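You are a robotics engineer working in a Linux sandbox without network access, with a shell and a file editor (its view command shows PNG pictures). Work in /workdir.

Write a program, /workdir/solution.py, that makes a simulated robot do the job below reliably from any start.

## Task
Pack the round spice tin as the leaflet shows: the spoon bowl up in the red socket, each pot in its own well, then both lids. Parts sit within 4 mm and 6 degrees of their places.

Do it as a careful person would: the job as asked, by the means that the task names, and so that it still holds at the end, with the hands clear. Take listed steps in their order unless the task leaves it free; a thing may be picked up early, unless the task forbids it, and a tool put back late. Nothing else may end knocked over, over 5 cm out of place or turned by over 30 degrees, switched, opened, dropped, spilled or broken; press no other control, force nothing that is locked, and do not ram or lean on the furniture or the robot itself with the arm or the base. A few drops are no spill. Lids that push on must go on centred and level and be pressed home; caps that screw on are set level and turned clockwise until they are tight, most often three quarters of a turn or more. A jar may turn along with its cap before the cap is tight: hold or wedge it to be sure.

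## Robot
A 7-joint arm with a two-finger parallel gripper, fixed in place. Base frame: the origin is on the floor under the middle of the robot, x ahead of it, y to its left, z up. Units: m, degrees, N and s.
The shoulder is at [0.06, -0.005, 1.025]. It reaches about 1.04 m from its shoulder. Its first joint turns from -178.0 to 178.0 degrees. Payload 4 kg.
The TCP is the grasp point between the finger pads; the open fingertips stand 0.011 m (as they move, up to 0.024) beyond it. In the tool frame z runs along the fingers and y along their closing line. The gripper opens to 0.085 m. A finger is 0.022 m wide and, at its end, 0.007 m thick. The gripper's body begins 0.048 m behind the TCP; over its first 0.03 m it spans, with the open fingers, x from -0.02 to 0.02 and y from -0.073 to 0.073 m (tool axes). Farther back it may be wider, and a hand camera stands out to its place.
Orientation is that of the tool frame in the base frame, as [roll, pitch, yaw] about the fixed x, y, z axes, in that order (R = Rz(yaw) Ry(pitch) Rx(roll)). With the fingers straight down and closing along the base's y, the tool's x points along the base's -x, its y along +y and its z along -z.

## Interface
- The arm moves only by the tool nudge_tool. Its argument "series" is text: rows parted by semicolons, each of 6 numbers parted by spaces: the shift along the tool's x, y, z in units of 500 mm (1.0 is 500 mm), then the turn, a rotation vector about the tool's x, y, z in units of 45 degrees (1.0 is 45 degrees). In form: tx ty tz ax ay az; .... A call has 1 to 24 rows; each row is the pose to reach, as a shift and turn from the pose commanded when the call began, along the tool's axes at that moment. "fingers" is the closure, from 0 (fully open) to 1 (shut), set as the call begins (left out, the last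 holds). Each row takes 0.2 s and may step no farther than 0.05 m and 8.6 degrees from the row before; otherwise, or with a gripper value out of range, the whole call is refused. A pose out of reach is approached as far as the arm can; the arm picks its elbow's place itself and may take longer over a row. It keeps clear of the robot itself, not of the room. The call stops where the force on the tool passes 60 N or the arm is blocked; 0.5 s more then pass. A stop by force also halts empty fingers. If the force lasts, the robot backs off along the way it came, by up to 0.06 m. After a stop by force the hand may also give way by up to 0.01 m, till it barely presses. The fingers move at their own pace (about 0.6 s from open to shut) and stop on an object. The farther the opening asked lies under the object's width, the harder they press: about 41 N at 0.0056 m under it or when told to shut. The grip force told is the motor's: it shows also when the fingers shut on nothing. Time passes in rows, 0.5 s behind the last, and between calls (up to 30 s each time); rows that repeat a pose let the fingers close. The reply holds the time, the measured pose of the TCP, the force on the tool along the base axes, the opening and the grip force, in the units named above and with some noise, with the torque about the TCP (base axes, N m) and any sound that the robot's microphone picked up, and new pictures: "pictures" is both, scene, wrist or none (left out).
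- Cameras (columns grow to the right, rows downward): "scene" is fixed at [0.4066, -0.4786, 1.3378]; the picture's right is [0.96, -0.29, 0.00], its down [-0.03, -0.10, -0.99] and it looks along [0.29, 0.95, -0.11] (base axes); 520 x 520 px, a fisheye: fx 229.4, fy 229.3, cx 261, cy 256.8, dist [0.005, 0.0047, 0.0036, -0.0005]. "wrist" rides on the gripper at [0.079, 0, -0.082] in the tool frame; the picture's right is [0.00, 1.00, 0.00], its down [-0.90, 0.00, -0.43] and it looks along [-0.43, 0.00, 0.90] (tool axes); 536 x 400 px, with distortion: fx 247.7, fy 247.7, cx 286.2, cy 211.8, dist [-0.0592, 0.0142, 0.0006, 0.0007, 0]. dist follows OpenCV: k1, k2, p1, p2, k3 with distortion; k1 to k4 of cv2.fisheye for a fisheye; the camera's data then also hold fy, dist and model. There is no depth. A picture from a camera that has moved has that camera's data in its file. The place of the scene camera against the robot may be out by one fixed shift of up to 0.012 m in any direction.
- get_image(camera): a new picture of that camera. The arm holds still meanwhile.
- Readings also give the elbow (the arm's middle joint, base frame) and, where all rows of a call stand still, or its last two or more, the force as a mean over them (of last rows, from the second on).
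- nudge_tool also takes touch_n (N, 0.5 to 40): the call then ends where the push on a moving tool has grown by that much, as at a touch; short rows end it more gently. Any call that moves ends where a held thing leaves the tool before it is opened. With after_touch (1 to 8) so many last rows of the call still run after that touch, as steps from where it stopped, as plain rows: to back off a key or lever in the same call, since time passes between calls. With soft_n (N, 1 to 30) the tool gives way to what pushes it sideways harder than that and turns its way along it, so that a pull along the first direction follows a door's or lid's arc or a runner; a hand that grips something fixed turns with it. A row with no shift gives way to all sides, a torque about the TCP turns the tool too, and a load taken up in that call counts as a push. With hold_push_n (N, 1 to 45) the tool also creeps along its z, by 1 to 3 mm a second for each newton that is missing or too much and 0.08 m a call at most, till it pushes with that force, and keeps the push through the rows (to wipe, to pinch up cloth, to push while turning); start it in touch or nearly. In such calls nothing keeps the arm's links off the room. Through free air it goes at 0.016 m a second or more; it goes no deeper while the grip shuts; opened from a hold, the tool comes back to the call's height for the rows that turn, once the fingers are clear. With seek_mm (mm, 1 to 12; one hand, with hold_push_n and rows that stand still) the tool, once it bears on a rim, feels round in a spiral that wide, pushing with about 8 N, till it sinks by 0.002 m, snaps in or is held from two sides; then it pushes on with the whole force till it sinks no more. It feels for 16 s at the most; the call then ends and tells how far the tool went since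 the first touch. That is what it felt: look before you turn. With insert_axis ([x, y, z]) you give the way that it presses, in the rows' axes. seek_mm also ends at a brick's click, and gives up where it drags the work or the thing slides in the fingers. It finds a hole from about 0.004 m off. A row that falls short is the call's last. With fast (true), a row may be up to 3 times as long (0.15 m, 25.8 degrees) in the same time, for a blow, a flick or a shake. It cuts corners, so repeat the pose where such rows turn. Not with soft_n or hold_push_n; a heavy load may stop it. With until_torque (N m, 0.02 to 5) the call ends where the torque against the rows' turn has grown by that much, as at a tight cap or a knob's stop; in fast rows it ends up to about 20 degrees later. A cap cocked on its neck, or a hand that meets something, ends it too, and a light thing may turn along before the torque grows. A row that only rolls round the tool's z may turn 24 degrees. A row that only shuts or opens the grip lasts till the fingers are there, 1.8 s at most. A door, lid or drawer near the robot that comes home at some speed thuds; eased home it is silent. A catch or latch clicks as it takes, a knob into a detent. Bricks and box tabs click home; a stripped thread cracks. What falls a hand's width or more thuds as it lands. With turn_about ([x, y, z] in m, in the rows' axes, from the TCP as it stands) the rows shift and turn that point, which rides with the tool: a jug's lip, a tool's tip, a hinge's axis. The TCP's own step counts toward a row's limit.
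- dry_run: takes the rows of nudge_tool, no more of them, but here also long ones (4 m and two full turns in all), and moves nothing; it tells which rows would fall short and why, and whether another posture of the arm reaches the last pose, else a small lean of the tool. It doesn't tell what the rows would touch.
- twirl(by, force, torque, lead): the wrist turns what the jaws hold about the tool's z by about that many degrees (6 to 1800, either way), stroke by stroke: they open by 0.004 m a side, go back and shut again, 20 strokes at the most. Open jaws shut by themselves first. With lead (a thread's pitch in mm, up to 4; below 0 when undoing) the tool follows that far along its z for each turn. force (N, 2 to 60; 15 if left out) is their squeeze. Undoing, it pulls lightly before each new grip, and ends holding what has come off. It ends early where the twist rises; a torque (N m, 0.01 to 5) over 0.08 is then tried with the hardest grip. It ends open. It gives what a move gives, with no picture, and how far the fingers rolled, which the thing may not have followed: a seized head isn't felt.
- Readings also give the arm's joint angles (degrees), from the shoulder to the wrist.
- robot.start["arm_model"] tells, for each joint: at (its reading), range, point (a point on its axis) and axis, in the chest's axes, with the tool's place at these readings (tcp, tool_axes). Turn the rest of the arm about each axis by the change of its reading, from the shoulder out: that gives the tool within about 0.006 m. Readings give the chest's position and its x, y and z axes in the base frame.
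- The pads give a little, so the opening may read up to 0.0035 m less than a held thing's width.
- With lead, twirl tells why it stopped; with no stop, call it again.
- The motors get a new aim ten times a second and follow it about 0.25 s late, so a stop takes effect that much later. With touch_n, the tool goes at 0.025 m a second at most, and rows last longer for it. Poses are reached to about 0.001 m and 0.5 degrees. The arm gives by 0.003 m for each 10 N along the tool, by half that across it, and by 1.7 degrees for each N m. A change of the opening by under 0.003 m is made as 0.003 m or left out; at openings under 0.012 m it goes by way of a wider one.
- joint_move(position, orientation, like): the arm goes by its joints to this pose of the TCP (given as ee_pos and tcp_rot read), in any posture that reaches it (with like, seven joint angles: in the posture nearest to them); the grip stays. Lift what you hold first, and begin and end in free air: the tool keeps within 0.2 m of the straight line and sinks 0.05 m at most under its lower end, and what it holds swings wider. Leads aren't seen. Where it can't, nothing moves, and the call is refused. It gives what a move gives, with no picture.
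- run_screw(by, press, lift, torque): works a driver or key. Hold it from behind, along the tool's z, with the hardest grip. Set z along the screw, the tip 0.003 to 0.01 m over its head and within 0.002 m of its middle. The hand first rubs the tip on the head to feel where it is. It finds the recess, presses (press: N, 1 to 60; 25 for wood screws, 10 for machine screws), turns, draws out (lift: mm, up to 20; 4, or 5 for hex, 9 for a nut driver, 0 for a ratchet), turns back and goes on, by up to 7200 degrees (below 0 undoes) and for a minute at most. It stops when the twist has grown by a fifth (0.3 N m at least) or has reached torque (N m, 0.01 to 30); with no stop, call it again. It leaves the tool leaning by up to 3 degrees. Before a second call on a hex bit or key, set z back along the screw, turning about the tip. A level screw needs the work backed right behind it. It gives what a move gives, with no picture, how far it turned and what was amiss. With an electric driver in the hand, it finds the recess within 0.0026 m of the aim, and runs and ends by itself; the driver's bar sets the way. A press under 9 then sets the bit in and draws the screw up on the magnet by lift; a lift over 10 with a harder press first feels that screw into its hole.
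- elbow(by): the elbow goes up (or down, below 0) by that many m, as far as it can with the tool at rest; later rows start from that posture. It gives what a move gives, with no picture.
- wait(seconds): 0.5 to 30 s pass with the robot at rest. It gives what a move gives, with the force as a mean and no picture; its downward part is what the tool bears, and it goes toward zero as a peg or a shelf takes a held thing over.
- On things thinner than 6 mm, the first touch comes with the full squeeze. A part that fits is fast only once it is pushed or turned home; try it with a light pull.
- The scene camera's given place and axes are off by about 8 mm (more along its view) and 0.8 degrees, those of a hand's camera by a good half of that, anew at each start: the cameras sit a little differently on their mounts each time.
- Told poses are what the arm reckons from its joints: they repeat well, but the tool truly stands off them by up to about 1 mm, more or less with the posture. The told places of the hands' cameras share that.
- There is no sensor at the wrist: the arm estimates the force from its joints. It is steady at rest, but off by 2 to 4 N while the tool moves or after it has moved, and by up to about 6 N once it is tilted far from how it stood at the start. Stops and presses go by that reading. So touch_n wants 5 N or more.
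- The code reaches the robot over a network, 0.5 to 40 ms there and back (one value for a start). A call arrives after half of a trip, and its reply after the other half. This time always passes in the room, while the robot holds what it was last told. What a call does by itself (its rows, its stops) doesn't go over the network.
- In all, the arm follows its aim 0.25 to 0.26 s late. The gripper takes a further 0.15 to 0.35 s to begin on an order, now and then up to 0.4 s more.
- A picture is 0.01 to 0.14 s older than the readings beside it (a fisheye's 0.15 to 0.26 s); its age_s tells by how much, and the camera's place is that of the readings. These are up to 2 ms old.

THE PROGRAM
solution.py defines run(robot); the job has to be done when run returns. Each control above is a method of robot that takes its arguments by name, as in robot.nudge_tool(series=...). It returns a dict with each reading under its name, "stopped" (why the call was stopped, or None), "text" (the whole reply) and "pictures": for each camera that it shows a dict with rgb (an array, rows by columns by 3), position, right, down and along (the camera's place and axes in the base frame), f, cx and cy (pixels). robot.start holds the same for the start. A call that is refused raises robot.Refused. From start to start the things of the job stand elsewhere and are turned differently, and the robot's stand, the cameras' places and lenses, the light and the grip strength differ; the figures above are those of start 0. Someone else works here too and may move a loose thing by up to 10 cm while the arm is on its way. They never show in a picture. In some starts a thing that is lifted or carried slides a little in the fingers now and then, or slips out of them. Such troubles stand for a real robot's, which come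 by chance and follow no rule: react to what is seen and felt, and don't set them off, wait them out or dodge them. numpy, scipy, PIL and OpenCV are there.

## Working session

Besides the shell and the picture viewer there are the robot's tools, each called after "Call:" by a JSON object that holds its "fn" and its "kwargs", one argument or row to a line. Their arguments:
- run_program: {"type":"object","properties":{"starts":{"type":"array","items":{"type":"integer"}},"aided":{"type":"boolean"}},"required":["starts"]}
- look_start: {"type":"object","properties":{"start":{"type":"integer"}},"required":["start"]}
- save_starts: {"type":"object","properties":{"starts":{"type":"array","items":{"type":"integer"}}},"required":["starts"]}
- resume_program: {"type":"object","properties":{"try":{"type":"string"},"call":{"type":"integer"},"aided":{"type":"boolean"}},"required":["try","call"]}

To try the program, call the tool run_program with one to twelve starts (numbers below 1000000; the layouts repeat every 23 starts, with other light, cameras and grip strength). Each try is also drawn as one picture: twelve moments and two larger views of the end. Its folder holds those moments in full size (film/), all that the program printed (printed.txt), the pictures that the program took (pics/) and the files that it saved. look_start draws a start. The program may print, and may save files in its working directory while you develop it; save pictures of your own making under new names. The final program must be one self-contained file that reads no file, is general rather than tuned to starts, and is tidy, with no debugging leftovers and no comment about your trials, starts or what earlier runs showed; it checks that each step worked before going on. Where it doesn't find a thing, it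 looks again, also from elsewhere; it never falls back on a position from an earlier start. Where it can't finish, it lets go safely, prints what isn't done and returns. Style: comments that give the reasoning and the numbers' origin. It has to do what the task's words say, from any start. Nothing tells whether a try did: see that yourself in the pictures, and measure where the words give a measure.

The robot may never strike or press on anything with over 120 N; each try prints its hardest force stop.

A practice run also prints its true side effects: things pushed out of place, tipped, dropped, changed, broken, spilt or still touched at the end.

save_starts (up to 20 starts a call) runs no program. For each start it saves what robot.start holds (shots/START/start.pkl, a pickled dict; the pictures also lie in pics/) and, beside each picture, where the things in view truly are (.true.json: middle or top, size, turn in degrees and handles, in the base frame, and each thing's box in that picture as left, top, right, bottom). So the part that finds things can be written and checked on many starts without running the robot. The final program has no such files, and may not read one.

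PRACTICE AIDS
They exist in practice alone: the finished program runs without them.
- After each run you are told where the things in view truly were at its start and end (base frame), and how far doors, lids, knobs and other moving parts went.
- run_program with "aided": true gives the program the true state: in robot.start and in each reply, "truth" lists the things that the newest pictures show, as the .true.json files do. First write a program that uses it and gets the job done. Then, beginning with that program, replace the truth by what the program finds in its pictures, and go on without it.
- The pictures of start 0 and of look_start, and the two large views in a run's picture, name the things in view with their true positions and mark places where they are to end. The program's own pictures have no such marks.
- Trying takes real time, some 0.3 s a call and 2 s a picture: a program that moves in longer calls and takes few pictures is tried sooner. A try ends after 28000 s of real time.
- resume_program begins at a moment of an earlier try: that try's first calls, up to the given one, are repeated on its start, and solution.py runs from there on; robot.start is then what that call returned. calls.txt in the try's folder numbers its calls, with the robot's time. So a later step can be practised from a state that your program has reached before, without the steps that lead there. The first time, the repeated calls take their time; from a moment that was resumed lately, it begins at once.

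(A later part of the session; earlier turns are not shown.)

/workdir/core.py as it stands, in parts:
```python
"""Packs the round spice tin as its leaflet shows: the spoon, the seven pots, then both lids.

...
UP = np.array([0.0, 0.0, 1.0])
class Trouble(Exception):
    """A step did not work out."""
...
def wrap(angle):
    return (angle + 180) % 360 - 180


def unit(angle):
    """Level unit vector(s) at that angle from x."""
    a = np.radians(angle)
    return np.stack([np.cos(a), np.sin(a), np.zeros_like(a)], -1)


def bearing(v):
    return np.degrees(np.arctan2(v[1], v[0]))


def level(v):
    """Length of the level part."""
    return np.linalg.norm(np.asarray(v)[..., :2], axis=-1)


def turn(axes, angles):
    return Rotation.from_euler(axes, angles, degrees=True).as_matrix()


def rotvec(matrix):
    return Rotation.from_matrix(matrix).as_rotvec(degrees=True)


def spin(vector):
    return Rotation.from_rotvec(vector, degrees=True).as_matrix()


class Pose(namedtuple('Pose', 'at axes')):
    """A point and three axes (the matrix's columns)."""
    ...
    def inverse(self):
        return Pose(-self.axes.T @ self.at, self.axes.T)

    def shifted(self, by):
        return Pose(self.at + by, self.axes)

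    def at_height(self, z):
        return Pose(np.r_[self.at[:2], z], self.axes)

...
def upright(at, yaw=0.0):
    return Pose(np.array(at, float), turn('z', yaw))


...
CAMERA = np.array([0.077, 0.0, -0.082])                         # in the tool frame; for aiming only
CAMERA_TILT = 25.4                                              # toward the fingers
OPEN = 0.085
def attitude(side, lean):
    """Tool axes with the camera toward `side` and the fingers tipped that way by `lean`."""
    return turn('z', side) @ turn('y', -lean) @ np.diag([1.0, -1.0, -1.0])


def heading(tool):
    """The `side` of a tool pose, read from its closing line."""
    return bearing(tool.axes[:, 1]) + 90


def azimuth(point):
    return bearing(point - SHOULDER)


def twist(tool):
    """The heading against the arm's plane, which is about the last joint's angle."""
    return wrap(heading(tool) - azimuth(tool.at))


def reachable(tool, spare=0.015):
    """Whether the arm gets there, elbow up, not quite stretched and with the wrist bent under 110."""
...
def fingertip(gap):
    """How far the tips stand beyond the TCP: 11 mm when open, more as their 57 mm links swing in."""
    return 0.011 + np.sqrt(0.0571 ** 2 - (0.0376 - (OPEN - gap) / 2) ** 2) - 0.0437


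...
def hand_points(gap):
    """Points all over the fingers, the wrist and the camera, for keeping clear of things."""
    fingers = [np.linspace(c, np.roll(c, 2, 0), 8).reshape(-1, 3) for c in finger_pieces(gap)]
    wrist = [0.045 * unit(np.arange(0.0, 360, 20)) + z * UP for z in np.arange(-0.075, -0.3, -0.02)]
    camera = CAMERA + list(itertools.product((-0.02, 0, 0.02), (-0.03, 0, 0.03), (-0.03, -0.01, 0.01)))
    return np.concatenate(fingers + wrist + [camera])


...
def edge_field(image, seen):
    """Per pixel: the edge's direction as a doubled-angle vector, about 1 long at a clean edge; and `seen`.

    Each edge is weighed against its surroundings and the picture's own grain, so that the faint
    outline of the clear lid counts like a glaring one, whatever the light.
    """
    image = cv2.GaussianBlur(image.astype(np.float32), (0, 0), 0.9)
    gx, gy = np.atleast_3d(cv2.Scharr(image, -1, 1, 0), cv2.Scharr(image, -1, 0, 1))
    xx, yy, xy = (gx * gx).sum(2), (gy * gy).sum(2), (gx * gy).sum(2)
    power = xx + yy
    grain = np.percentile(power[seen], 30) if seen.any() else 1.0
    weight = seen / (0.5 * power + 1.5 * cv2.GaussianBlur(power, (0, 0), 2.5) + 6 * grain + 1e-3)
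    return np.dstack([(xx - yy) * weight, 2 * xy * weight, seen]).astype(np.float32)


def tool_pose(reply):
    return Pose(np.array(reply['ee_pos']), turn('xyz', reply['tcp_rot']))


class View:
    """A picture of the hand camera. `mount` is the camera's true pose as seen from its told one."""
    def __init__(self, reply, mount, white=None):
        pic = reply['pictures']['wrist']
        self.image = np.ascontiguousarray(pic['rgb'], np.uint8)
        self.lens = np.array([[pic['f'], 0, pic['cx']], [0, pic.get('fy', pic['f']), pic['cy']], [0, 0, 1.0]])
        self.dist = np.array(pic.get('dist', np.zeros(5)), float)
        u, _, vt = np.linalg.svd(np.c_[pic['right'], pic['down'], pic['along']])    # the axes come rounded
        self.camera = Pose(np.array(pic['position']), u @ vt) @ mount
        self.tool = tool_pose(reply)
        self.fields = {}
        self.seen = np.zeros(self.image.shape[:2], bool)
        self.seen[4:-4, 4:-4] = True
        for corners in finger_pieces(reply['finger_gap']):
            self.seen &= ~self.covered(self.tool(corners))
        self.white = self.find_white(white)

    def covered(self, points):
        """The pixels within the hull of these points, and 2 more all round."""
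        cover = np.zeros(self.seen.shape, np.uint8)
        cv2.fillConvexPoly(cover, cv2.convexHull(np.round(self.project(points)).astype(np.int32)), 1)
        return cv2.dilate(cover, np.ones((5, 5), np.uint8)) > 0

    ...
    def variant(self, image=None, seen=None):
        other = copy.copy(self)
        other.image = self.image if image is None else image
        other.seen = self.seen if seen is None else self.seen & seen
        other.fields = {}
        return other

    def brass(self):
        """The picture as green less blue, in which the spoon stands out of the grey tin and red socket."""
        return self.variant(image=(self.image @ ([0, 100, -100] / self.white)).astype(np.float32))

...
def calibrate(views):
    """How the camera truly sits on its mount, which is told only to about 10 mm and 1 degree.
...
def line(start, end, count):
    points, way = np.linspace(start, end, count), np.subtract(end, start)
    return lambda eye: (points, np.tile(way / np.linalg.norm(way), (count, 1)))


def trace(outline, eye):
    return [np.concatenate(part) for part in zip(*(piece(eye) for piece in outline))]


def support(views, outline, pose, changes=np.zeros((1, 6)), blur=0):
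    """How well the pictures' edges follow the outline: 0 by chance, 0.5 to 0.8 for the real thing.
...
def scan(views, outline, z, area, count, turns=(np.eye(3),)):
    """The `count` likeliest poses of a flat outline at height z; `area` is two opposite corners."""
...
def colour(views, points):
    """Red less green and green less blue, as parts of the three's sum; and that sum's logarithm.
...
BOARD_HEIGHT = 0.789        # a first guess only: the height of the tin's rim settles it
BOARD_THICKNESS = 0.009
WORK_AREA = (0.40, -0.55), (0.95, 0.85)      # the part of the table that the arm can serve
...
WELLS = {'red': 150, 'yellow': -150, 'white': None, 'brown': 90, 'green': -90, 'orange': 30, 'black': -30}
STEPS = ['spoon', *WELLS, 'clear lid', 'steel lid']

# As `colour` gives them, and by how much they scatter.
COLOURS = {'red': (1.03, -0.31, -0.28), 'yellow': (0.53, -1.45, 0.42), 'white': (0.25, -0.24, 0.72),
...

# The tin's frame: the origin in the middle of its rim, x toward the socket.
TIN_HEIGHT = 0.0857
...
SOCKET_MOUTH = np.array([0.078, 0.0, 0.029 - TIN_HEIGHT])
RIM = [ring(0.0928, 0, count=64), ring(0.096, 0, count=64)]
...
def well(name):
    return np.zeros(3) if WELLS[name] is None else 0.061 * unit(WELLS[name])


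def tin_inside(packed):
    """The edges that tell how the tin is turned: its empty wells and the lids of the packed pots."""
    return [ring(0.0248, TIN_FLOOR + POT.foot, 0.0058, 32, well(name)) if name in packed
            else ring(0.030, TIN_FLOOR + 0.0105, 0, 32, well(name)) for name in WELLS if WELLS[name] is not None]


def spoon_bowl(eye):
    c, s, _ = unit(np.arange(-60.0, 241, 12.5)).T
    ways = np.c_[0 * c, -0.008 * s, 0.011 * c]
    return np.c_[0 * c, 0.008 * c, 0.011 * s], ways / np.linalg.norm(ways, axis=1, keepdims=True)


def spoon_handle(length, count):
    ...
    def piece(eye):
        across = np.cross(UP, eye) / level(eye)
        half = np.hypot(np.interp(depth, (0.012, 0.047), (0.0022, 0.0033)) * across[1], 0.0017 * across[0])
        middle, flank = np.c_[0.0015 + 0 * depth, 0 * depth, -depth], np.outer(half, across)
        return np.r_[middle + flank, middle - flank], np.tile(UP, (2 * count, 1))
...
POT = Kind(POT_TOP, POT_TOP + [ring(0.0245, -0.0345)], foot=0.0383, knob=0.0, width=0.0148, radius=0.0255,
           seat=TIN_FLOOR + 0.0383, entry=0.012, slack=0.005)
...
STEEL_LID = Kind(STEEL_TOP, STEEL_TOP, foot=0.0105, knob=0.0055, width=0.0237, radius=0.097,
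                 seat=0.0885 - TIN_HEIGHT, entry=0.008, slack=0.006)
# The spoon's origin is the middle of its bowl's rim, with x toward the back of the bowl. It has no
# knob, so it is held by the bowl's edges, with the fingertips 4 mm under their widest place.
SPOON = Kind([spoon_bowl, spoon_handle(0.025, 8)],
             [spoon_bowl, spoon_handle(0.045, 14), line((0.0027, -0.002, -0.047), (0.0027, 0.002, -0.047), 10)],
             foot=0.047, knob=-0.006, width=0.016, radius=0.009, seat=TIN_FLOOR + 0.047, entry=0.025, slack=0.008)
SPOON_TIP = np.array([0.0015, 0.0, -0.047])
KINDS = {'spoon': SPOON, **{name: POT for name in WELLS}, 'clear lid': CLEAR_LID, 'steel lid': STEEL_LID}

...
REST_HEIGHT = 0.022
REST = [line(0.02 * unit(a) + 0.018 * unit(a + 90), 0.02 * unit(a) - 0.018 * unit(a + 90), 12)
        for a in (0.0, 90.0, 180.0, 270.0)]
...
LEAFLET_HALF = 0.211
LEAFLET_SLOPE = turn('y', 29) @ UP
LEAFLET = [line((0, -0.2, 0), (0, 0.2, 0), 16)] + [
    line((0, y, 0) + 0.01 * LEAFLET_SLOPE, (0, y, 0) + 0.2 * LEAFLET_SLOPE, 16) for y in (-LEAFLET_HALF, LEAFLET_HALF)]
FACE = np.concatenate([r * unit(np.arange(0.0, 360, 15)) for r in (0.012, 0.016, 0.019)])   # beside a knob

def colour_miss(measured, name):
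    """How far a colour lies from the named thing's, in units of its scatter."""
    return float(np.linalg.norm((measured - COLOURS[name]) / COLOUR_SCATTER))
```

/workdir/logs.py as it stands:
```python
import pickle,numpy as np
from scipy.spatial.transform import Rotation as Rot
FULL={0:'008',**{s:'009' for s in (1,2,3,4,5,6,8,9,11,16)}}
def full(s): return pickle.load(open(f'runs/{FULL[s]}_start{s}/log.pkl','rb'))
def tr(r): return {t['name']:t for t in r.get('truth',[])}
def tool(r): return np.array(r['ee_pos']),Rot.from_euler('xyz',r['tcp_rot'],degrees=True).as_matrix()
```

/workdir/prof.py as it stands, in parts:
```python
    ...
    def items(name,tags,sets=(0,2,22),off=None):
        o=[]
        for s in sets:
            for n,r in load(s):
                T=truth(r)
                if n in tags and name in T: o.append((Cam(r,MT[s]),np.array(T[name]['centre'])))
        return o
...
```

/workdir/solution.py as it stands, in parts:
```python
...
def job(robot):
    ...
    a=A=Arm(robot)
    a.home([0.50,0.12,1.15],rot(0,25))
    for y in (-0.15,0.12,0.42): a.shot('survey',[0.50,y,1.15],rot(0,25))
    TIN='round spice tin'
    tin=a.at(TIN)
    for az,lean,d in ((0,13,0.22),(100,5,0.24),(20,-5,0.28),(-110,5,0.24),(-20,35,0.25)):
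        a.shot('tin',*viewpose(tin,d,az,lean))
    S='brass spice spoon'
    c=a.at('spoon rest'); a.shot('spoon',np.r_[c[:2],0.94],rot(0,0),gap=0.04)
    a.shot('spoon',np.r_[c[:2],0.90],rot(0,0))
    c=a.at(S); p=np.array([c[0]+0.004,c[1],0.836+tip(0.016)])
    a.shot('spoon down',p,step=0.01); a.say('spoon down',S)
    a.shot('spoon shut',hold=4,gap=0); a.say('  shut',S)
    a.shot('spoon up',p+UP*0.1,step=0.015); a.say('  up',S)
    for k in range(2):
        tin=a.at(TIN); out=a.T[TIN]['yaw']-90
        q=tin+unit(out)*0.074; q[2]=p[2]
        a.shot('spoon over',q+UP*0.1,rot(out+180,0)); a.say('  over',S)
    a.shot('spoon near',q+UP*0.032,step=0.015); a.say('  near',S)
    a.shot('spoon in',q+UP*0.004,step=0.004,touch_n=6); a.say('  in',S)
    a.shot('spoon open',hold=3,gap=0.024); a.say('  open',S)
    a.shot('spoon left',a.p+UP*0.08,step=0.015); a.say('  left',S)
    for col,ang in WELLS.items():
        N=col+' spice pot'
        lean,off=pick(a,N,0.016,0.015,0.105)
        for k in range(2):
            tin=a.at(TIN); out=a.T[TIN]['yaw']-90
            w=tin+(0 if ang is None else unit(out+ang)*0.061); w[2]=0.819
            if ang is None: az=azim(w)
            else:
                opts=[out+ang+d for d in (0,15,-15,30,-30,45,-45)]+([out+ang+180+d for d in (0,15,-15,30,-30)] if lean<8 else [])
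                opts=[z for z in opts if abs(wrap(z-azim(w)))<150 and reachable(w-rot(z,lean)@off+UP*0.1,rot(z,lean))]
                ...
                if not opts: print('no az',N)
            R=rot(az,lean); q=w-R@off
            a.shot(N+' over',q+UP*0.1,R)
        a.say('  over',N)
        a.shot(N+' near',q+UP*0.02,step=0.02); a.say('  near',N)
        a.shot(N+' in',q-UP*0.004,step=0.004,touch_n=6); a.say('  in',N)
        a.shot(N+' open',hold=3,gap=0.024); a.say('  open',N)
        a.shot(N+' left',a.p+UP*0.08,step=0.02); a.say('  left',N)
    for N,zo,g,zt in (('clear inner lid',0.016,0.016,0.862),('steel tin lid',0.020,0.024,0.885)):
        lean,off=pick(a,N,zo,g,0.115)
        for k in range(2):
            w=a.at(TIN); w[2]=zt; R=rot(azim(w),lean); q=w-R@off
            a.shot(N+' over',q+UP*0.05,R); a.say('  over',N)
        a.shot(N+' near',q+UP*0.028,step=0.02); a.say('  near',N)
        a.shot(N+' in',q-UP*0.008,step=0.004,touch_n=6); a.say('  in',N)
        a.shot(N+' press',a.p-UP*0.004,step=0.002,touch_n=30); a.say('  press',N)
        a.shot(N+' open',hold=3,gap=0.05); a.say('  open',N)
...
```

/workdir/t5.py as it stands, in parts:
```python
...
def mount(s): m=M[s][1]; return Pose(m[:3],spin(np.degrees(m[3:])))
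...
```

```bash
cd /workdir; python - <<'E'
s=open('src/c_things.py').read()
i=s.index("# As `colour` gives them"); j=s.index("# The tin's frame")
s=s[:i]+'''# As `colour` gives them.
COLOURS = {'red': (0.37, 0.03, 0.2), 'yellow': (0.11, 0.26, 0.55), 'white': (-0.01, 0.0, 1.1),
           'brown': (0.10, 0.08, 0.1), 'green': (-0.10, 0.18, 0.35), 'orange': (0.28, 0.15, 0.45),
           'black': (0.0, -0.02, -0.3), 'rest': (0.08, 0.11, 0.35)}

'''+s[j:]
i=s.index("def colour_miss")
s=s[:i]+'''def colour_miss(measured, name):
    """How far a colour lies from the named thing's, in units of the scatter between pictures.

    Glare and shade pale a colour by up to 40 % but leave its hue.
    """
    hue, bright = np.array(COLOURS[name][:2]), COLOURS[name][2]
    strength = np.clip(measured[:2] @ hue / (hue @ hue), 0.6, 1.25)
    return float(np.hypot(np.linalg.norm(measured[:2] - strength * hue) / 0.02, (measured[2] - bright) / 0.3))
'''
# the spoon's origin lies on its handle's axis
s=s.replace("return np.c_[0 * c, 0.008 * c, 0.011 * s], ways","return np.c_[0 * c - 0.0015, 0.008 * c, 0.011 * s], ways")
s=s.replace("middle, flank = np.c_[0.0015 + 0 * depth, 0 * depth, -depth], np.outer(half, across)","middle, flank = np.outer(-depth, UP), np.outer(half, across)")
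s=s.replace("line((0.0027, -0.002, -0.047), (0.0027, 0.002, -0.047), 10)","line((0.0012, -0.002, -0.047), (0.0012, 0.002, -0.047), 10)")
s=s.replace("SPOON_TIP = np.array([0.0015, 0.0, -0.047])\n","")
s=s.replace("# The spoon's origin is the middle of its bowl's rim, with x toward the back of the bowl. It has no","# The spoon's origin is the middle of its bowl, with x toward the back of the bowl. It has no")
open('src/c_things.py','w').write(s)
E
cat > src/d_scene.py <<'E'


def grip_pose(kind, side, lean):
    """The tool that holds a thing, in the thing's frame.

    The knob passes through the pads' ends, and their lowest corner stays 2 mm over the lid.
    """
    axes, a = attitude(side, lean), np.radians(lean)
    middle = (kind.knob + 0.002 + 0.011 * abs(np.sin(a)) + 0.012 * np.cos(a)) * UP
    if kind is SPOON:       # off the pads' middle, which keeps the knuckles 4 mm farther from the tin's wall
        middle = middle + 0.004 * unit(side)
    return Pose(middle - (fingertip(kind.width) - 0.012) * axes[:, 2], axes)


def square(centre, half):
    return centre[:2] - half, centre[:2] + half


class Scene:
    """Where things are, as last seen, and which hand poses that allows."""

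    def __init__(self):
        self.board = BOARD_HEIGHT
        self.tin = self.leaflet = self.rest = None
        self.poses = {}         # the spoon, pots and lids, wherever they are
        self.homes = {}         # where each was last taken from while standing on its own
        self.packed = []

    # ------------------------------------------------------------------------------- finding things

    def find_tin(self, views, area):
        """Searches for the rim; the tin's turn stays as it was."""
        found = [fit(views, RIM, pose, (0.002, 0.002, 0.003))
                 for pose in scan(views, RIM, self.board + TIN_HEIGHT, area, 2)]
        pose, score = max(found, key=lambda f: f[1], default=(None, 0))
        if score < 0.4:
            return False
        self.tin = Pose(pose.at, self.tin.axes if self.tin else np.eye(3))
        return True

    def follow_tin(self, view, height=0.001):
        """Refines the tin's place; False if it is no longer there."""
        pose, score = fit([view], RIM, self.tin, (0.001, 0.001, height), blurs=(1, 1, 0, 0, 0, 0))
        if score < 0.45 or level(pose.at - self.tin.at) > 0.004:
            return False
        self.tin = pose.at_height(self.tin.at[2])
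        return True

    def orient_tin(self, view):
        """The wells give the tin's turn but for sixths of a circle; the red socket settles those."""
        inside = tin_inside(self.packed)
        turns = np.outer(np.arange(-30, 30, 1.5), (0, 0, 0, 0, 0, 1))
        tin = self.tin @ upright((0, 0, 0), turns[np.argmax(support([view], inside, self.tin, turns, 1)), 5])
        if not self.packed:
            sixths = [tin @ upright((0, 0, 0), 60 * k) for k in range(6)]
            red = np.array([colour([view], pose(SOCKET_MOUTH + 0.3 * FACE))[0] for pose in sixths])
            red[red > 1] = 0        # hidden
            if red.max() < np.sort(red)[-2] + 0.05:
                return False
            tin = sixths[np.argmax(red)]
        turned, score = fit([view], inside, tin, 0.0005, (0, 0, 1), blurs=(1, 0, 0, 0, 0))
        self.tin = Pose(self.tin.at, turned.axes)
        return score > 0.2

    def find_leaflet(self, views):
        """It stands behind the tin, along the board; the hand has to keep off it."""
        foot = upright((0, 0, self.board - BOARD_THICKNESS))
        places = np.array([(x, y, 0, 0, 0, 0) for x in np.arange(0.6, 0.95, 0.005) for y in np.arange(-0.4, 0.8, 0.007)])
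        scores = np.concatenate([support(views, LEAFLET, foot, part, 2) for part in np.array_split(places, 8)])
        self.leaflet = fit(views, LEAFLET, foot.shifted(places[np.argmax(scores), :3]), (0.003, 0.003, 0), (0, 0, 1))[0]

    def stands(self, pose, foot):
        """Whether a thing with its origin there stands on the table, the board or something flat."""
        return -BOARD_THICKNESS - 0.006 < pose.at[2] - foot - self.board < 0.008

    def candidates(self, views, kind, area, count):
        """Standing things of that kind, with their support."""
        z = self.board + kind.foot - (BOARD_THICKNESS / 2 if kind is POT else 0)
        found = [fit(views, kind.outline, pose, (0.002, 0.002, 0.004))
                 for pose in scan(views, kind.outline[:1], z, area, count)]
        return [(pose, score) for pose, score in found if score > 0.27 and self.stands(pose, kind.foot)]

    def find_pots(self, views, area):
        """Gives each colour to one of the pots in sight, so that all fit best."""
        found = self.candidates(views, POT, area, 14)
        found = [f for k, f in enumerate(found) if all(level(f[0].at - g[0].at) > 0.03 for g in found[:k])]
        shades = [colour(views, pose(FACE)) for pose, _ in found]
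        # Leaving a colour out costs 4 scatters; a poor outline costs up to 3.
        cost = np.array([[colour_miss(shade, name) + 10 * max(0.57 - score, 0) for shade, (_, score) in zip(shades, found)]
                         + [4.5] * len(WELLS) for name in WELLS])
        return {name: found[k][0] for name, k in zip(WELLS, linear_sum_assignment(cost)[1]) if k < len(found)}

    def find_lid(self, views, name, area):
        """Plates and saucers are round too, so the knob has to show as well."""
        kind = KINDS[name]
        found = [(pose, score + support(views, kind.outline[-1:], pose)[0])
                 for pose, score in self.candidates(views, kind, area, 3)]
        pose, score = max(found, key=lambda f: f[1], default=(None, 0))
        return {name: pose} if score > 0.75 else {}

    def find_spoon(self, views, area):
        """From above the spoon is a mere sliver, so it is looked for in its wooden rest."""
        found = [fit(views, REST, pose, 0.002, (0, 0, 4)) for pose in
                 scan(views, REST, self.board + REST_HEIGHT, area, 4, [turn('z', a) for a in range(-40, 50, 10)])]
        found = [(pose, score) for pose, score in found if score > 0.4 and self.stands(pose, REST_HEIGHT)
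                 and colour_miss(colour(views, pose(0.85 * FACE)), 'rest') < 2.5]
        if not found:
            return {}
        self.rest = max(found, key=lambda f: f[1])[0]
        return {'spoon': self.rest.shifted((0.004 + SPOON.foot - REST_HEIGHT) * UP)}

    def find(self, views, name, area):
        """Searches the area for that thing; notes it and any other pots that turn up."""
        found = (self.find_pots(views, area) if name in WELLS else
                 self.find_spoon(views, area) if name == 'spoon' else self.find_lid(views, name, area))
        self.poses.update({other: pose for other, pose in found.items() if other not in self.packed})
        return name in found

    def confirm(self, views, name):
        """Refines a thing's pose from close by; False if the newest view doesn't show it there."""
        kind, known = KINDS[name], self.poses[name]
        if kind is SPOON:
            pose, _ = fit(views, kind.outline, known, (0.0015, 0.0015, 0), (0, 0, 8))
        else:
            pose, _ = fit(views, kind.outline, known, (0.001, 0.001, 0.002))
        if support(views[-1:], kind.outline, pose)[0] < 0.38 or level(pose.at - known.at) > 0.005:
            return False
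        self.poses[name] = pose
        return True

    def goal(self, name):
        """The thing's place in the tin; the spoon's hollow faces the wall, as on the leaflet."""
        at = SOCKET_MOUTH * (1, 0, 0) if name == 'spoon' else well(name) if name in WELLS else np.zeros(3)
        return self.tin @ upright(at + KINDS[name].seat * UP, 180)

    # ------------------------------------------------------------------------------ choosing poses

    def off_leaflet(self, points):
        q = self.leaflet.inverse()(points)
        front = q @ np.cross(LEAFLET_SLOPE, (0, 1, 0))
        return np.hypot(np.maximum(front, 0), np.maximum(np.abs(q[:, 1]) - LEAFLET_HALF, 0)).min()

    def room(self, tool, hand, name):
        """How far the hand's points stay from everything but the named thing."""
        points = tool(hand)

        def off(centre, inner, outer, top):
            r = level(points - centre)
            return np.hypot(np.maximum(np.maximum(inner - r, r - outer), 0), np.maximum(points[:, 2] - top, 0)).min()

        rim = self.tin.at
        if level(tool.at - rim) < 0.096:        # inside there is a ledge, 22 mm down, for the clear lid
            gaps = [off(rim, 0.0928, 0.13, rim[2]), off(rim, 0.089, 0.13, rim[2] - 0.022)]
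        else:
            gaps = [off(rim, 0, 0.096, rim[2])]
        for other, pose in self.poses.items():
            if other != name:
                kind = KINDS[other]
                gaps += [off(pose.at, 0, kind.radius, pose.at[2] + kind.knob),
                         off(pose.at, 0, kind.width / 2, pose.at[2] + kind.knob + 0.02)]
        return min(*gaps, self.off_leaflet(points))

    def aloft(self, tool, name=None, grip=None):
        """That pose raised until the hand and what it holds pass well over the tin's rim."""
        hanging = tool.at[2] - tool(hand_points(0.02))[:, 2].min()
        if name:
            hanging = max(hanging, tool.at[2] - (tool @ grip.inverse()).at[2] + KINDS[name].foot)
        return tool.at_height(max(tool.at[2], self.tin.at[2] + hanging + 0.022))

    def strain(self, tool, hand, name, grip):
        """A cost for working in that pose: infinite if it can't be done, else higher when tight."""
        if abs(twist(tool)) > 170 or not reachable(tool) or not reachable(self.aloft(tool, name, grip)):
            return np.inf
        room = self.room(tool, hand, name)
        return np.inf if room < 0.002 else 2000 * max(0.008 - room, 0) + abs(twist(tool)) / 15

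    def plan_placing(self, name, grip, goal, sides=None):
        """The cheapest tool pose that puts the held thing at the goal, and its cost."""
        if sides is None:
            # Round things may go in at any turn. The spoon's tip shows only from the tin's middle.
            sides = bearing(goal.axes[:, 0]) + (np.array([0, 6, -6, 12, -12]) if name == 'spoon' else np.arange(0, 360, 15))
        hand = hand_points(KINDS[name].width + 0.009)
        tools = [goal @ upright((0, 0, 0), side - heading(goal @ grip)) @ grip for side in sides]
        costs = [self.strain(tool, hand, name, grip) + (k if name == 'spoon' else 0) for k, tool in enumerate(tools)]
        return tools[int(np.argmin(costs))], min(costs)

    def plan_grasp(self, name):
        """The grip and opening that suit both the thing's present place and its goal.

        A thing stays upright only if the hand leans the same at both, and far places need a lean.
        """
        kind, pose = KINDS[name], self.poses[name]
        ahead = azimuth(pose.at) - bearing(pose.axes[:, 0])
        sides = (0, 180) if kind is SPOON else ahead + np.arange(0, 360, 15)
        best = np.inf, None, None
        for lean in range(-20, 50, 5):
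            # Only a leaning camera sees the tin past the steel lid's edge.
            wanted = abs(lean - (25 if kind is STEEL_LID else 0)) + 10 * (lean < 0)
            wanted += self.plan_placing(name, grip_pose(kind, 0, lean), self.goal(name))[1]
            for spare in (0.022, 0.012):
                hand = hand_points(kind.width + spare)
                for side in sides if wanted < best[0] else ():
                    grip = grip_pose(kind, side, lean)
                    cost = wanted + self.strain(pose @ grip, hand, name, grip) + 8 * (spare < 0.02)
                    cost += 40 * (kind is SPOON and side == 180)
                    if cost < best[0]:
                        best = cost, grip, kind.width + spare
        if best[1] is None:
            raise Trouble('there is no room or reach for the hand')
        return best[1:]
E
cat > src/e_arm.py <<'E'


# ------------------------------------------------------------------------------------------ moving

class Arm:
    """Moves to poses in the base frame. Every move starts from the measured pose and is checked."""

    def __init__(self, robot):
        self.robot, self.reply = robot, robot.start
        self.width = None       # of what the fingers hold

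    @property
    def tool(self):
        return tool_pose(self.reply)

    def unfold(self, tool):
        """Takes the elbow-up posture with a straight wrist, which `reachable` and `twist` assume."""
        self.reply = self.robot.joint_move(
            position=tool.at.tolist(), orientation=Rotation.from_matrix(tool.axes).as_euler('xyz', degrees=True).tolist(),
            like=[float(azimuth(tool.at)), 20, 0, 80, 0, 55, 0])

    def send(self, poses, gap=None, **options):
        steps = [self.tool.inverse() @ pose for pose in poses]
        series = ';'.join(' '.join('%.5f' % v for v in (*step.at / 0.5, *rotvec(step.axes) / 45)) for step in steps)
        if gap is not None:
            options['fingers'] = float(np.clip(1 - gap / OPEN, 0, 1))
        self.reply = self.robot.nudge_tool(series=series, **options)
        if self.width and self.reply['finger_gap'] < self.width - 0.007:
            self.width = None
            raise Trouble('it slipped out of the fingers')

    def path(self, goal, step, allowed=None):
        """Poses along the straight way; the hand turns the way round that its last joint allows.

        Those that aren't `allowed` are drawn in toward the robot, where there is reach and room.
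        """
        start = self.tool
        first, last = (azimuth(pose.at) + twist(pose) for pose in (start, goal))
        leaning = turn('z', -first) @ start.axes
        change = rotvec(turn('z', -last) @ goal.axes @ leaning.T)
        count = int(max(np.linalg.norm(goal.at - start.at) / step, np.hypot(np.linalg.norm(change), last - first) / 8)) + 1
        while True:
            poses = [start]
            for t in np.arange(1, count) / count:
                pose = Pose(start.at + t * (goal.at - start.at), turn('z', first + t * (last - first)) @ spin(t * change) @ leaning)
                for _ in range(30 if allowed else 0):
                    if not allowed(pose):
                        pose = pose.shifted(-0.005 * unit(azimuth(pose.at)))
                poses.append(pose)
            poses.append(goal)
            steps = [a.inverse() @ b for a, b in zip(poses, poses[1:])]
            if all(np.linalg.norm(s.at) < 0.048 and np.linalg.norm(rotvec(s.axes)) < 8.4 for s in steps):
                return poses[1:]
            if count > 100:
                raise Trouble('there is no way there')
            count += 1 + count // 4

    def move(self, goal, step=0.04, allowed=None, gap=None, picture=False):
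        """A move through free air. A picture needs the arm at rest, so the last pose is repeated."""
        for _ in range(5):      # long ways take several calls, and a pressed arm first springs back
            poses = self.path(goal, step, allowed)
            if len(poses) > 22:
                self.send(poses[:22], gap)
            else:
                self.send(poses + [goal] * (2 if picture else 1), gap, pictures='wrist' if picture else 'none')
            if self.reply['stopped']:
                raise Trouble('the arm was stopped: %s' % self.reply['stopped'])
            off = self.tool.inverse() @ goal
            if len(poses) <= 22 and np.linalg.norm(off.at) < 0.003 and np.linalg.norm(rotvec(off.axes)) < 1.5:
                return
        raise Trouble('the arm did not get there')

    def feel(self, goal, force=7):
        """Goes toward the pose until it touches. The force reading errs by up to 4 N while moving."""
        poses = self.path(goal, max(0.003, np.linalg.norm(goal.at - self.tool.at) / 22))
        self.send(poses[:24], touch_n=force)
        return bool(self.reply['stopped'])

    def fingers(self, gap):
        """They take up to 0.75 s to begin and 0.6 s to move."""
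        self.width = None
        self.send([self.tool] * 5, gap)

    def grip(self, width):
        self.fingers(0.0)
        if abs(self.reply['finger_gap'] - width) > 0.003:
            raise Trouble('the fingers closed to %.1f mm, not on its %.0f mm' % (1000 * self.reply['finger_gap'], 1000 * width))
        self.width = width
E
cat > src/f_job.py <<'E'


# ----------------------------------------------------------------------------------------- the job

# Looks over the table, 0.36 m above it, with the camera straight down; and from elsewhere.
SURVEYS = [[Pose(np.array([x, y, z]), attitude(0, lean)) for y in ys] for x, z, lean, ys in (
    (0.50, 1.15, 25, (-0.15, 0.12, 0.42)), (0.56, 1.08, 20, (0.5, 0.28, 0.02, -0.24)))]


def aim(point, distance, side, lean, high=12):
    """The tool pose whose camera has the point that many degrees over its axis, clear of the fingers."""
    axes = attitude(side, lean)
    return Pose(point - axes @ (distance * turn('y', high - CAMERA_TILT) @ UP + CAMERA), axes)


class Job:
    def __init__(self, robot):
        self.arm, self.scene = Arm(robot), Scene()
        self.mount, self.white = upright((0, 0, 0)), None
        self.held = self.grip = None        # the thing in the hand, and the tool's pose in its frame

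    # ------------------------------------------------------------------------------------- looking

    def allowed(self, tool):
        """For poses on the way: within reach, and with hand and load off the leaflet."""
        points = tool(hand_points(self.arm.reply['finger_gap']))
        if self.held:
            points = np.r_[points, (tool @ self.grip.inverse())(trace(KINDS[self.held].held, UP)[0])]
        return reachable(tool, 0.01) and (not self.scene.leaflet or self.scene.off_leaflet(points) > 0.015)

    def lift(self):
        if self.scene.tin:
            high = self.scene.aloft(self.arm.tool, self.held, self.grip)
            if high.at[2] > self.arm.tool.at[2] + 0.005:
                self.arm.move(high, step=0.02, allowed=lambda tool: reachable(tool, 0.005))

    def travel(self, tool, **options):
        """Straight up first, then across."""
        self.lift()
        self.arm.move(tool, allowed=self.allowed, **options)

    def view(self):
        view = View(self.arm.reply, self.mount, self.white)
        self.white = view.white
        return view

    def look_from(self, tool):
        tool = self.scene.aloft(tool, self.held, self.grip) if self.scene.tin else tool
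        for _ in range(40):
            if not self.allowed(tool):
                tool = tool.shifted(-0.005 * unit(azimuth(tool.at)))
        self.travel(tool, gap=None if self.held else OPEN, picture=True)
        return self.view()

    def look_down(self, point, side=0):
        """From 0.24 m straight above the point; a held thing keeps the hand's lean."""
        side += azimuth(point)
        if not self.held:
            return self.look_from(aim(point, 0.24, side, CAMERA_TILT - 12))
        axes = turn('z', side - heading(self.arm.tool)) @ self.arm.tool.axes
        return self.without_load(self.look_from(Pose(point + 0.28 * UP - axes @ CAMERA - 0.03 * unit(side), axes)))

    def without_load(self, view):
        if self.held in (None, 'clear lid'):
            return view
        return view.variant(seen=~view.covered((view.tool @ self.grip.inverse())(trace(KINDS[self.held].held, UP)[0])))

    def prepare(self):
        """Calibrates the camera and finds everything."""
        scene = self.scene
        self.arm.unfold(SURVEYS[0][1])
        replies = []
        for tool in (SURVEYS[0][k] for k in (1, 0, 2)):
            self.look_from(tool)
            replies.append(self.arm.reply)
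        # The mount shows only when the hand turns and leans, so it circles the table's middle.
        middle = np.array([0.58, 0.12, scene.board])
        for side, lean in ((0, 50), (80, 35), (150, 0), (70, 0), (0, 0), (-80, 35), (-140, 0)):
            self.look_from(aim(middle, 0.33, side, lean))
            replies.append(self.arm.reply)
        self.mount, meetings = calibrate([View(reply, self.mount, self.white) for reply in replies])
        if meetings < 100:
            raise Trouble('the hand camera could not be calibrated')
        views = [View(reply, self.mount, self.white) for reply in replies[:3]]
        scene.find_leaflet(views)
        scene.find_tin(views, WORK_AREA)
        self.locate_tin()
        scene.board = scene.tin.at[2] - TIN_HEIGHT
        for name in ('spoon', 'red', 'clear lid', 'steel lid'):
            scene.find(views, name, WORK_AREA)

    def locate_tin(self):
        """Measures the tin's place and turn from straight above it; gives that view."""
        scene = self.scene
        for attempt, side in enumerate((0, 0, 60, -60, 0, 90)):
            if scene.tin:
                was = scene.tin.at
                view = self.look_down(was - 0.07 * UP, side)
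                if scene.find_tin([view], square(was, 0.13)):
                    if level(scene.tin.at - was) < 0.02 and scene.orient_tin(view):
                        return view
                    continue
            if not self.held:
                scene.find_tin([self.look_from(tool) for tool in SURVEYS[attempt % 2]], WORK_AREA)
        raise Trouble('the tin was not found')

    def locate(self, name):
        """Finds a thing where it was, else near there, else anywhere; gives a view from above it."""
        scene = self.scene
        for attempt in range(4):
            for _ in range(2):
                if name not in scene.poses:
                    break
                was = scene.poses[name].at
                view = self.look_down(was)
                if not scene.find([view], name, square(was, 0.13)):
                    del scene.poses[name]
                elif level(scene.poses[name].at - was) < 0.03:
                    return view
            scene.find([self.look_from(tool) for tool in SURVEYS[attempt % 2]], name, WORK_AREA)
        raise Trouble('it was not found')

    def follow_load(self, view):
        """Measures how the held thing sits in the fingers, in which it may have slid or turned."""
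        kind, pose = KINDS[self.held], view.tool @ self.grip.inverse()
        pose = pose @ upright((0, 0, 0), 0 if kind is SPOON else heading(view.tool) - bearing(pose.axes[:, 0]))
        if kind is SPOON:
            pose, score = fit([view.brass()], kind.held, pose, (0, 0.001, 0.002), (4, 4, 0), blurs=(2, 1, 1, 1, 0, 0, 0, 0))
        else:
            # One picture shows depth and tilt less well than the grasp did, unless they have changed.
            still, score = fit([view], kind.held, pose, (0.001, 0.0005, 0), blurs=(1, 0, 0, 0, 0))
            slid, better = fit([view], kind.held, pose, (0.002, 0.001, 0.003), (2, 5, 0))
            pose, score = (slid, better) if better > score + 0.05 else (still, score)
        if score > 0.28:
            self.grip = pose.inverse() @ view.tool
        return score > 0.28

    # -------------------------------------------------------------------------------------- acting

    def pick(self, name):
        scene, kind = self.scene, KINDS[name]
        above = self.locate(name)
        grip, gap = scene.plan_grasp(name)
        tool = scene.poses[name] @ grip
        self.travel(scene.aloft(tool, name, grip), gap=gap)
        # A last look with the fingertips just over the knob: it may have been moved meanwhile.
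        self.arm.move(tool.shifted(0.03 * UP), step=0.025, picture=True)
        if not scene.confirm([above, self.view()], name):
            raise Trouble('it was not where it had been seen')
        pose = scene.poses[name]
        tool = pose @ grip
        self.arm.move(tool.shifted(0.022 * UP))
        self.arm.feel(tool, 10)
        if np.linalg.norm(self.arm.tool.at - tool.at) > 0.004:
            raise Trouble('the fingers met something on the way down')
        self.arm.grip(kind.width)
        held = self.arm.tool.inverse() @ pose
        self.held, self.grip = name, Pose(held.at * (1, 0, 1), held.axes).inverse()     # the pads centre it
        scene.homes[name] = scene.poses.pop(name)
        self.lift()

    def line_up(self, name):
        """Brings the held thing over its place, with both seen in one picture; gives the tool's goal."""
        scene, side = self.scene, None
        for _ in range(4):
            tool, cost = scene.plan_placing(name, self.grip, scene.goal(name))
            if cost == np.inf:
                raise Trouble('there is no room or reach for the hand')
            over = scene.aloft(tool, name, self.grip)
            if name == 'steel lid':     # it hides the tin, so look from a little short of it
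                over = over.shifted(-0.06 * unit(heading(over)))
            self.travel(over, picture=True)
            view = self.view()
            self.follow_load(view)
            if not scene.follow_tin(self.without_load(view), 0 if name == 'steel lid' else 0.001):
                self.locate_tin()
                continue
            tool, cost = scene.plan_placing(name, self.grip, scene.goal(name), [heading(tool)])
            if cost < np.inf:
                return tool
        raise Trouble('it could not be lined up')

    def place(self, name):
        scene, kind = self.scene, KINDS[name]
        # If it catches on an edge it is lifted, lined up afresh, and tried a little to the side.
        for aside in ((0, 0), (0, 0), (0.0015, 0), (-0.0015, 0), (0, 0.0015), (0, -0.0015)):
            tool = self.line_up(name)
            self.arm.move(scene.aloft(tool, name, self.grip))
            self.arm.feel(tool.shifted((kind.entry + 0.007) * UP), 10)
            if kind is SPOON:       # its tip swings easily, and shows best just over the socket
                self.arm.move(self.arm.tool, picture=True)
                view = self.view()
                if not (self.follow_load(view) and scene.follow_tin(view)):
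                    continue
                tool = scene.plan_placing(name, self.grip, scene.goal(name), [heading(tool)])[0]
            tool = tool.shifted(np.r_[aside, 0])
            if self.arm.tool.at[2] > tool.at[2] + kind.entry + 0.015:
                continue
            self.arm.move(tool.shifted((kind.entry + 0.005) * UP), step=0.01)
            self.arm.feel(tool.shifted(-0.006 * UP))
            if self.arm.tool.at[2] < tool.at[2] + kind.slack:
                if kind is STEEL_LID:
                    self.press()
                return self.let_go()
        raise Trouble('it would not go in')

    def press(self):
        """Push fits take up to 45 N; with the 7 N of the first touch this gives that."""
        self.arm.feel(self.arm.tool.shifted(-0.025 * UP), 40)

    def let_go(self):
        name = self.held
        self.scene.poses[name] = self.arm.tool @ self.grip.inverse()
        self.held = self.grip = None
        self.arm.fingers(KINDS[name].width + 0.009)
        self.lift()

    def in_place(self, name, view):
        """Whether the view shows the thing seated where it belongs; notes where it shows it."""
        kind, goal = KINDS[name], self.scene.goal(name)
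        if kind is SPOON:       # the socket holds the handle; the bowl sways by 3 mm
            pose, score = fit([view.brass()], kind.outline, goal, (0.002, 0.002, 0), (0, 0, 8))
            good = score > 0.35 and level(pose.at - goal.at) < 0.006
        else:
            pose, score = fit([view], kind.outline, goal, (0.0015, 0.0015, 0.002))
            good = score > 0.3 and level(pose.at - goal.at) < 0.003 and abs(pose.at[2] - goal.at[2]) < 0.006
        if good:
            self.scene.poses[name] = pose
        return good

    def check(self, name):
        scene = self.scene
        if name == 'spoon':
            view = self.look_from(self.arm.tool)
            scene.follow_tin(view)
        elif name == 'steel lid':
            view = self.look_down(scene.tin.at - 0.07 * UP)
        else:
            view = self.locate_tin()
        if not self.in_place(name, view):
            raise Trouble('it does not sit in its place')

    def recover(self):
        """Leaves the hand empty and high; what it still holds goes back where it was taken from."""
        if self.held and self.arm.width:
            tool, cost = self.scene.plan_placing(self.held, self.grip, self.scene.homes[self.held])
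            if cost < np.inf:
                self.travel(self.scene.aloft(tool, self.held, self.grip))
                self.arm.feel(tool.shifted(-0.006 * UP))
                return self.let_go()
        if self.held:
            self.scene.poses[self.held] = self.scene.homes[self.held]
        self.held = self.grip = None
        self.arm.fingers(max(self.arm.reply['finger_gap'], 0.024))
        self.lift()

    def pack(self, name):
        for attempt in range(8):
            try:
                self.pick(name)
                self.place(name)
                self.check(name)
                return self.scene.packed.append(name)
            except Trouble as trouble:
                print('%s: %s' % (name, trouble))
                self.recover()
        raise Trouble('%s could not be packed' % name)


def run(robot):
    job = Job(robot)
    try:
        job.prepare()
        for name in STEPS:
            job.pack(name)
    except Trouble as trouble:
        print('Stopped: %s. Not done: %s.' % (trouble, ', '.join(n for n in STEPS if n not in job.scene.packed)))
    else:
        print('The tin is packed and closed.')
E
cat > src/z_debug.py <<'E'


# ---- development wrapper (not part of the final program)
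import pickle as _pk, traceback as _tb, time as _time
_TN = {'spoon': 'brass spice spoon', 'clear lid': 'clear inner lid', 'steel lid': 'steel tin lid', 'tin': 'round spice tin', **{c: c + ' spice pot' for c in WELLS}}
_LOG, _T, _F = [], {}, []
class _Rob:
    def __init__(s, r): s.r = r; s.start = r.start; s.Refused = r.Refused
    def __getattr__(s, k):
        def f(**kw):
            rep = getattr(s.r, k)(**kw)
            import inspect
            where = '>'.join(fr.function for fr in inspect.stack(0)[1:9][::-1] if fr.function not in ('w', 'run', '_run', 'send', '<listcomp>'))
            keep = dict(rep)
            if rep.get('pictures'): keep['pictures'] = {c: {**p, 'rgb': cv2.imencode('.png', np.asarray(p['rgb'], np.uint8), [16, 1])[1]} for c, p in rep['pictures'].items()}
            _LOG.append((k, kw, keep, where))
            _T.update({t['name']: t for t in rep.get('truth', [])})
            _F.append('%d %s t%.1f %s gap%.1f F%s %s %s %s' % (len(_LOG), where, rep.get('time_s', 0), rep.get('ee_pos'), 1000 * rep.get('finger_gap', 0), rep.get('force'), rep.get('stopped') or '', rep.get('sound', ''), 'PIC' if rep.get('pictures') else ''))
            return rep
        return f
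def _err(name, pose, foot):
    t = _T.get(_TN[name])
    if not t or 'foot_top_z' not in t: return ''
    mid = pose((0, 0, t['size'][2] / 2 - foot))
    return '%s tilt %.0f/%d' % (np.round((mid - t['centre']) * 1000, 1), pose.tilt, t['tilt'])
def _watch(cls, fn, after):
    old = getattr(cls, fn)
    def w(self, *a, **k):
        r = old(self, *a, **k); _F.append('   %s %s' % (fn, after(self, r, *a))); return r
    setattr(cls, fn, w)
_watch(Scene, 'confirm', lambda s, r, v, n: '%s %s %s' % (n, r, _err(n, s.poses[n], KINDS[n].foot)))
_watch(Scene, 'find', lambda s, r, v, n, a: '%s %s %s' % (n, r, _err(n, s.poses[n], KINDS[n].foot) if n in s.poses else ''))
_watch(Scene, 'follow_tin', lambda s, r, *a: '%s %s' % (r, _err('tin', s.tin, TIN_HEIGHT)))
_watch(Scene, 'orient_tin', lambda s, r, *a: '%s %s yaw %.1f/%s' % (r, _err('tin', s.tin, TIN_HEIGHT), wrap(bearing(s.tin.axes[:, 0]) + 90), _T.get(_TN['tin'], {}).get('yaw')))
_watch(Scene, 'plan_grasp', lambda s, r, n: '%s lean %.0f twist %.0f gap %.3f' % (n, 180 - r[0].tilt, twist(s.poses[n] @ r[0]), r[1]))
_watch(Job, 'follow_load', lambda s, r, v: '%s %s %s' % (s.held, r, _err(s.held, v.tool @ s.grip.inverse(), KINDS[s.held].foot)))
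_watch(Job, 'in_place', lambda s, r, n, v: '%s %s %s' % (n, r, _err(n, s.scene.poses[n], KINDS[n].foot) if n in s.scene.poses else ''))
_fit = fit
def fit(views, outline, pose, *a, **k):
    r = _fit(views, outline, pose, *a, **k)
    import sys
    who = sys._getframe(1).f_code.co_name
    if who in ('confirm', 'follow_tin', 'orient_tin', 'follow_load', 'in_place'):
        _F.append('      fit %s %.2f %s %s' % (who, r[1], np.round((pose.inverse() @ r[0]).at * 1000, 1), np.round(rotvec((pose.inverse() @ r[0]).axes), 1)))
    return r
_print = print
def print(*a):
    _F.append('PRINT ' + ' '.join(map(str, a))); _print('[%d]' % len(_LOG), *a)
_run = run
def run(robot):
    try: _run(_Rob(robot))
    except Exception: print(_tb.format_exc()[-900:])
    finally:
        if not getattr(robot, 'replay', False):
            _pk.dump(({k: v for k, v in robot.start.items() if k != 'pictures'}, _LOG), open('log.pkl', 'wb')); open('full.txt', 'w').write('\n'.join(_F) + '\n')
E
cat > mk.sh <<'E'
#!/bin/sh
cd /workdir; cat src/[a-f]_*.py > core.py
if [ "$1" = final ]; then cp core.py solution.py; else cat core.py src/z_debug.py > solution.py; fi
python -c "import solution"; wc -l core.py
E
chmod +x mk.sh; ./mk.sh
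cat > t7.py <<'E'
from t5 import *
for s in FULL:
    L=full(s); t0=time.time(); v0=View(L[1][1],mount(s)); V=[View(r,mount(s),v0.white) for n,r in L[:3]]; T={}
    for n,r in L[:3]: T.update(tr(r))
    sc=Scene(); sc.find_leaflet(V); sc.find_tin(V,WORK_AREA); v=View(L[3][1],mount(s),v0.white); a=sc.find_tin([v],square(sc.tin.at,0.13)); b=sc.orient_tin(v)
    sc.board=sc.tin.at[2]-TIN_HEIGHT
    for n in ('spoon','red','clear lid','steel lid'): sc.find(V,n,WORK_AREA)
    TN={'spoon': 'spoon rest', 'clear lid': 'clear inner lid', 'steel lid': 'steel tin lid', **{c: c + ' spice pot' for c in WELLS}}
    print(s,a,b,'yaw %.1f'%wrap(bearing(sc.tin.axes[:,0])+90),T['round spice tin']['yaw'],'board %.4f'%sc.board,'leaf',(sc.leaflet.at-T['long blue board']['centre'])[:2],'errs',[round(1000*float(level(sc.poses[n].at-T[TN[n]]['centre'])),1) if n in sc.poses else None for n in STEPS],round(time.time()-t0,1))
    t0=time.time(); out=''
    for n in STEPS:
        g,gap=sc.plan_grasp(n); tl,c=sc.plan_placing(n,g,sc.goal(n))
        out+=' %s L%.0f t%.0f>%.0f c%.0f|'%(n[:3],180-g.tilt,twist(sc.poses[n]@g),twist(tl),c); sc.poses[n]=sc.goal(n)
    print('   ',out,round(time.time()-t0,1))
E
python t7.py
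```

```text
1055 core.py
0 True True yaw -90.0 -90.0 board 0.7880 leaf [0.12 0.2 ] errs [2.0, 1.0, 1.2, 1.3, 0.9, 1.3, 1.1, 1.7, 1.1, 1.4] 2.8Traceback (most recent call last):
  File "/workdir/t7.py", line 12, in <module>
    g,gap=sc.plan_grasp(n); tl,c=sc.plan_placing(n,g,sc.goal(n))
          ~~~~~~~~~~~~~^^^
  File "/workdir/core.py", line 687, in plan_grasp
    raise Trouble('there is no room or reach for the hand')
core.Trouble: there is no room or reach for the hand
```

```bash
cd /workdir; wc -l src/*.py; cat > t8.py <<'E'
from t5 import *
s=0
L=full(s); v0=View(L[1][1],mount(s)); V=[View(r,mount(s),v0.white) for n,r in L[:3]]
sc=Scene(); sc.find_leaflet(V); sc.find_tin(V,WORK_AREA); v=View(L[3][1],mount(s),v0.white); sc.find_tin([v],square(sc.tin.at,0.13)); sc.orient_tin(v)
for n in ('spoon','red','clear lid','steel lid'): sc.find(V,n,WORK_AREA)
np.set_printoptions(precision=4)
for n in ('spoon','red','clear lid','steel lid'):
    k=KINDS[n]; g=grip_pose(k,0,0); h=hand_points(k.width+0.009)
    for nm,t in (('pick',sc.poses[n]@g),('put',sc.goal(n)@g)):
        print(n,nm,t.at,round(twist(t)),reachable(t),sc.aloft(t,n,g).at,reachable(sc.aloft(t,n,g)),round(sc.room(t,h,n),4),round(sc.off_leaflet(t(h)),3))
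    print(sc.plan_placing(n,g,sc.goal(n))[1])
E
python t8.py
```

```text
  149 src/a_base.py
  231 src/b_vision.py
   98 src/c_things.py
  210 src/d_scene.py
   88 src/e_arm.py
  279 src/f_job.py
   55 src/z_debug.py
 1110 total
spoon pick [ 0.6201 -0.0273  0.862 ] 2 True [ 0.6201 -0.0273  0.963 ] True 0.0215 0.135
spoon put [0.4933 0.1243 0.8593] -17 True [0.4933 0.1243 0.963 ] True 0.0 0.155
inf
red pick [0.4694 0.3668 0.8521] -42 True [0.4694 0.3668 0.9603] True 0.0436 0.173
red put [0.6202 0.0938 0.8566] -10 True [0.6202 0.0938 0.9603] True 0.0004 0.043
2.8190905925590575
clear lid pick [0.5674 0.5047 0.8187] -45 False [0.5674 0.5047 0.925 ] False 0.071 0.071
clear lid put [0.5673 0.1243 0.8813] -14 True [0.5673 0.1243 0.925 ] True 0.0557 0.101
0.045569652565433216
steel lid pick [ 0.563  -0.217   0.8307] 23 True [ 0.563  -0.217   0.9376] True 0.1201 0.313
steel lid put [0.5673 0.1243 0.9079] -14 True [0.5673 0.1243 0.9376] True 0.0679 0.114
0.045569652565433216
```

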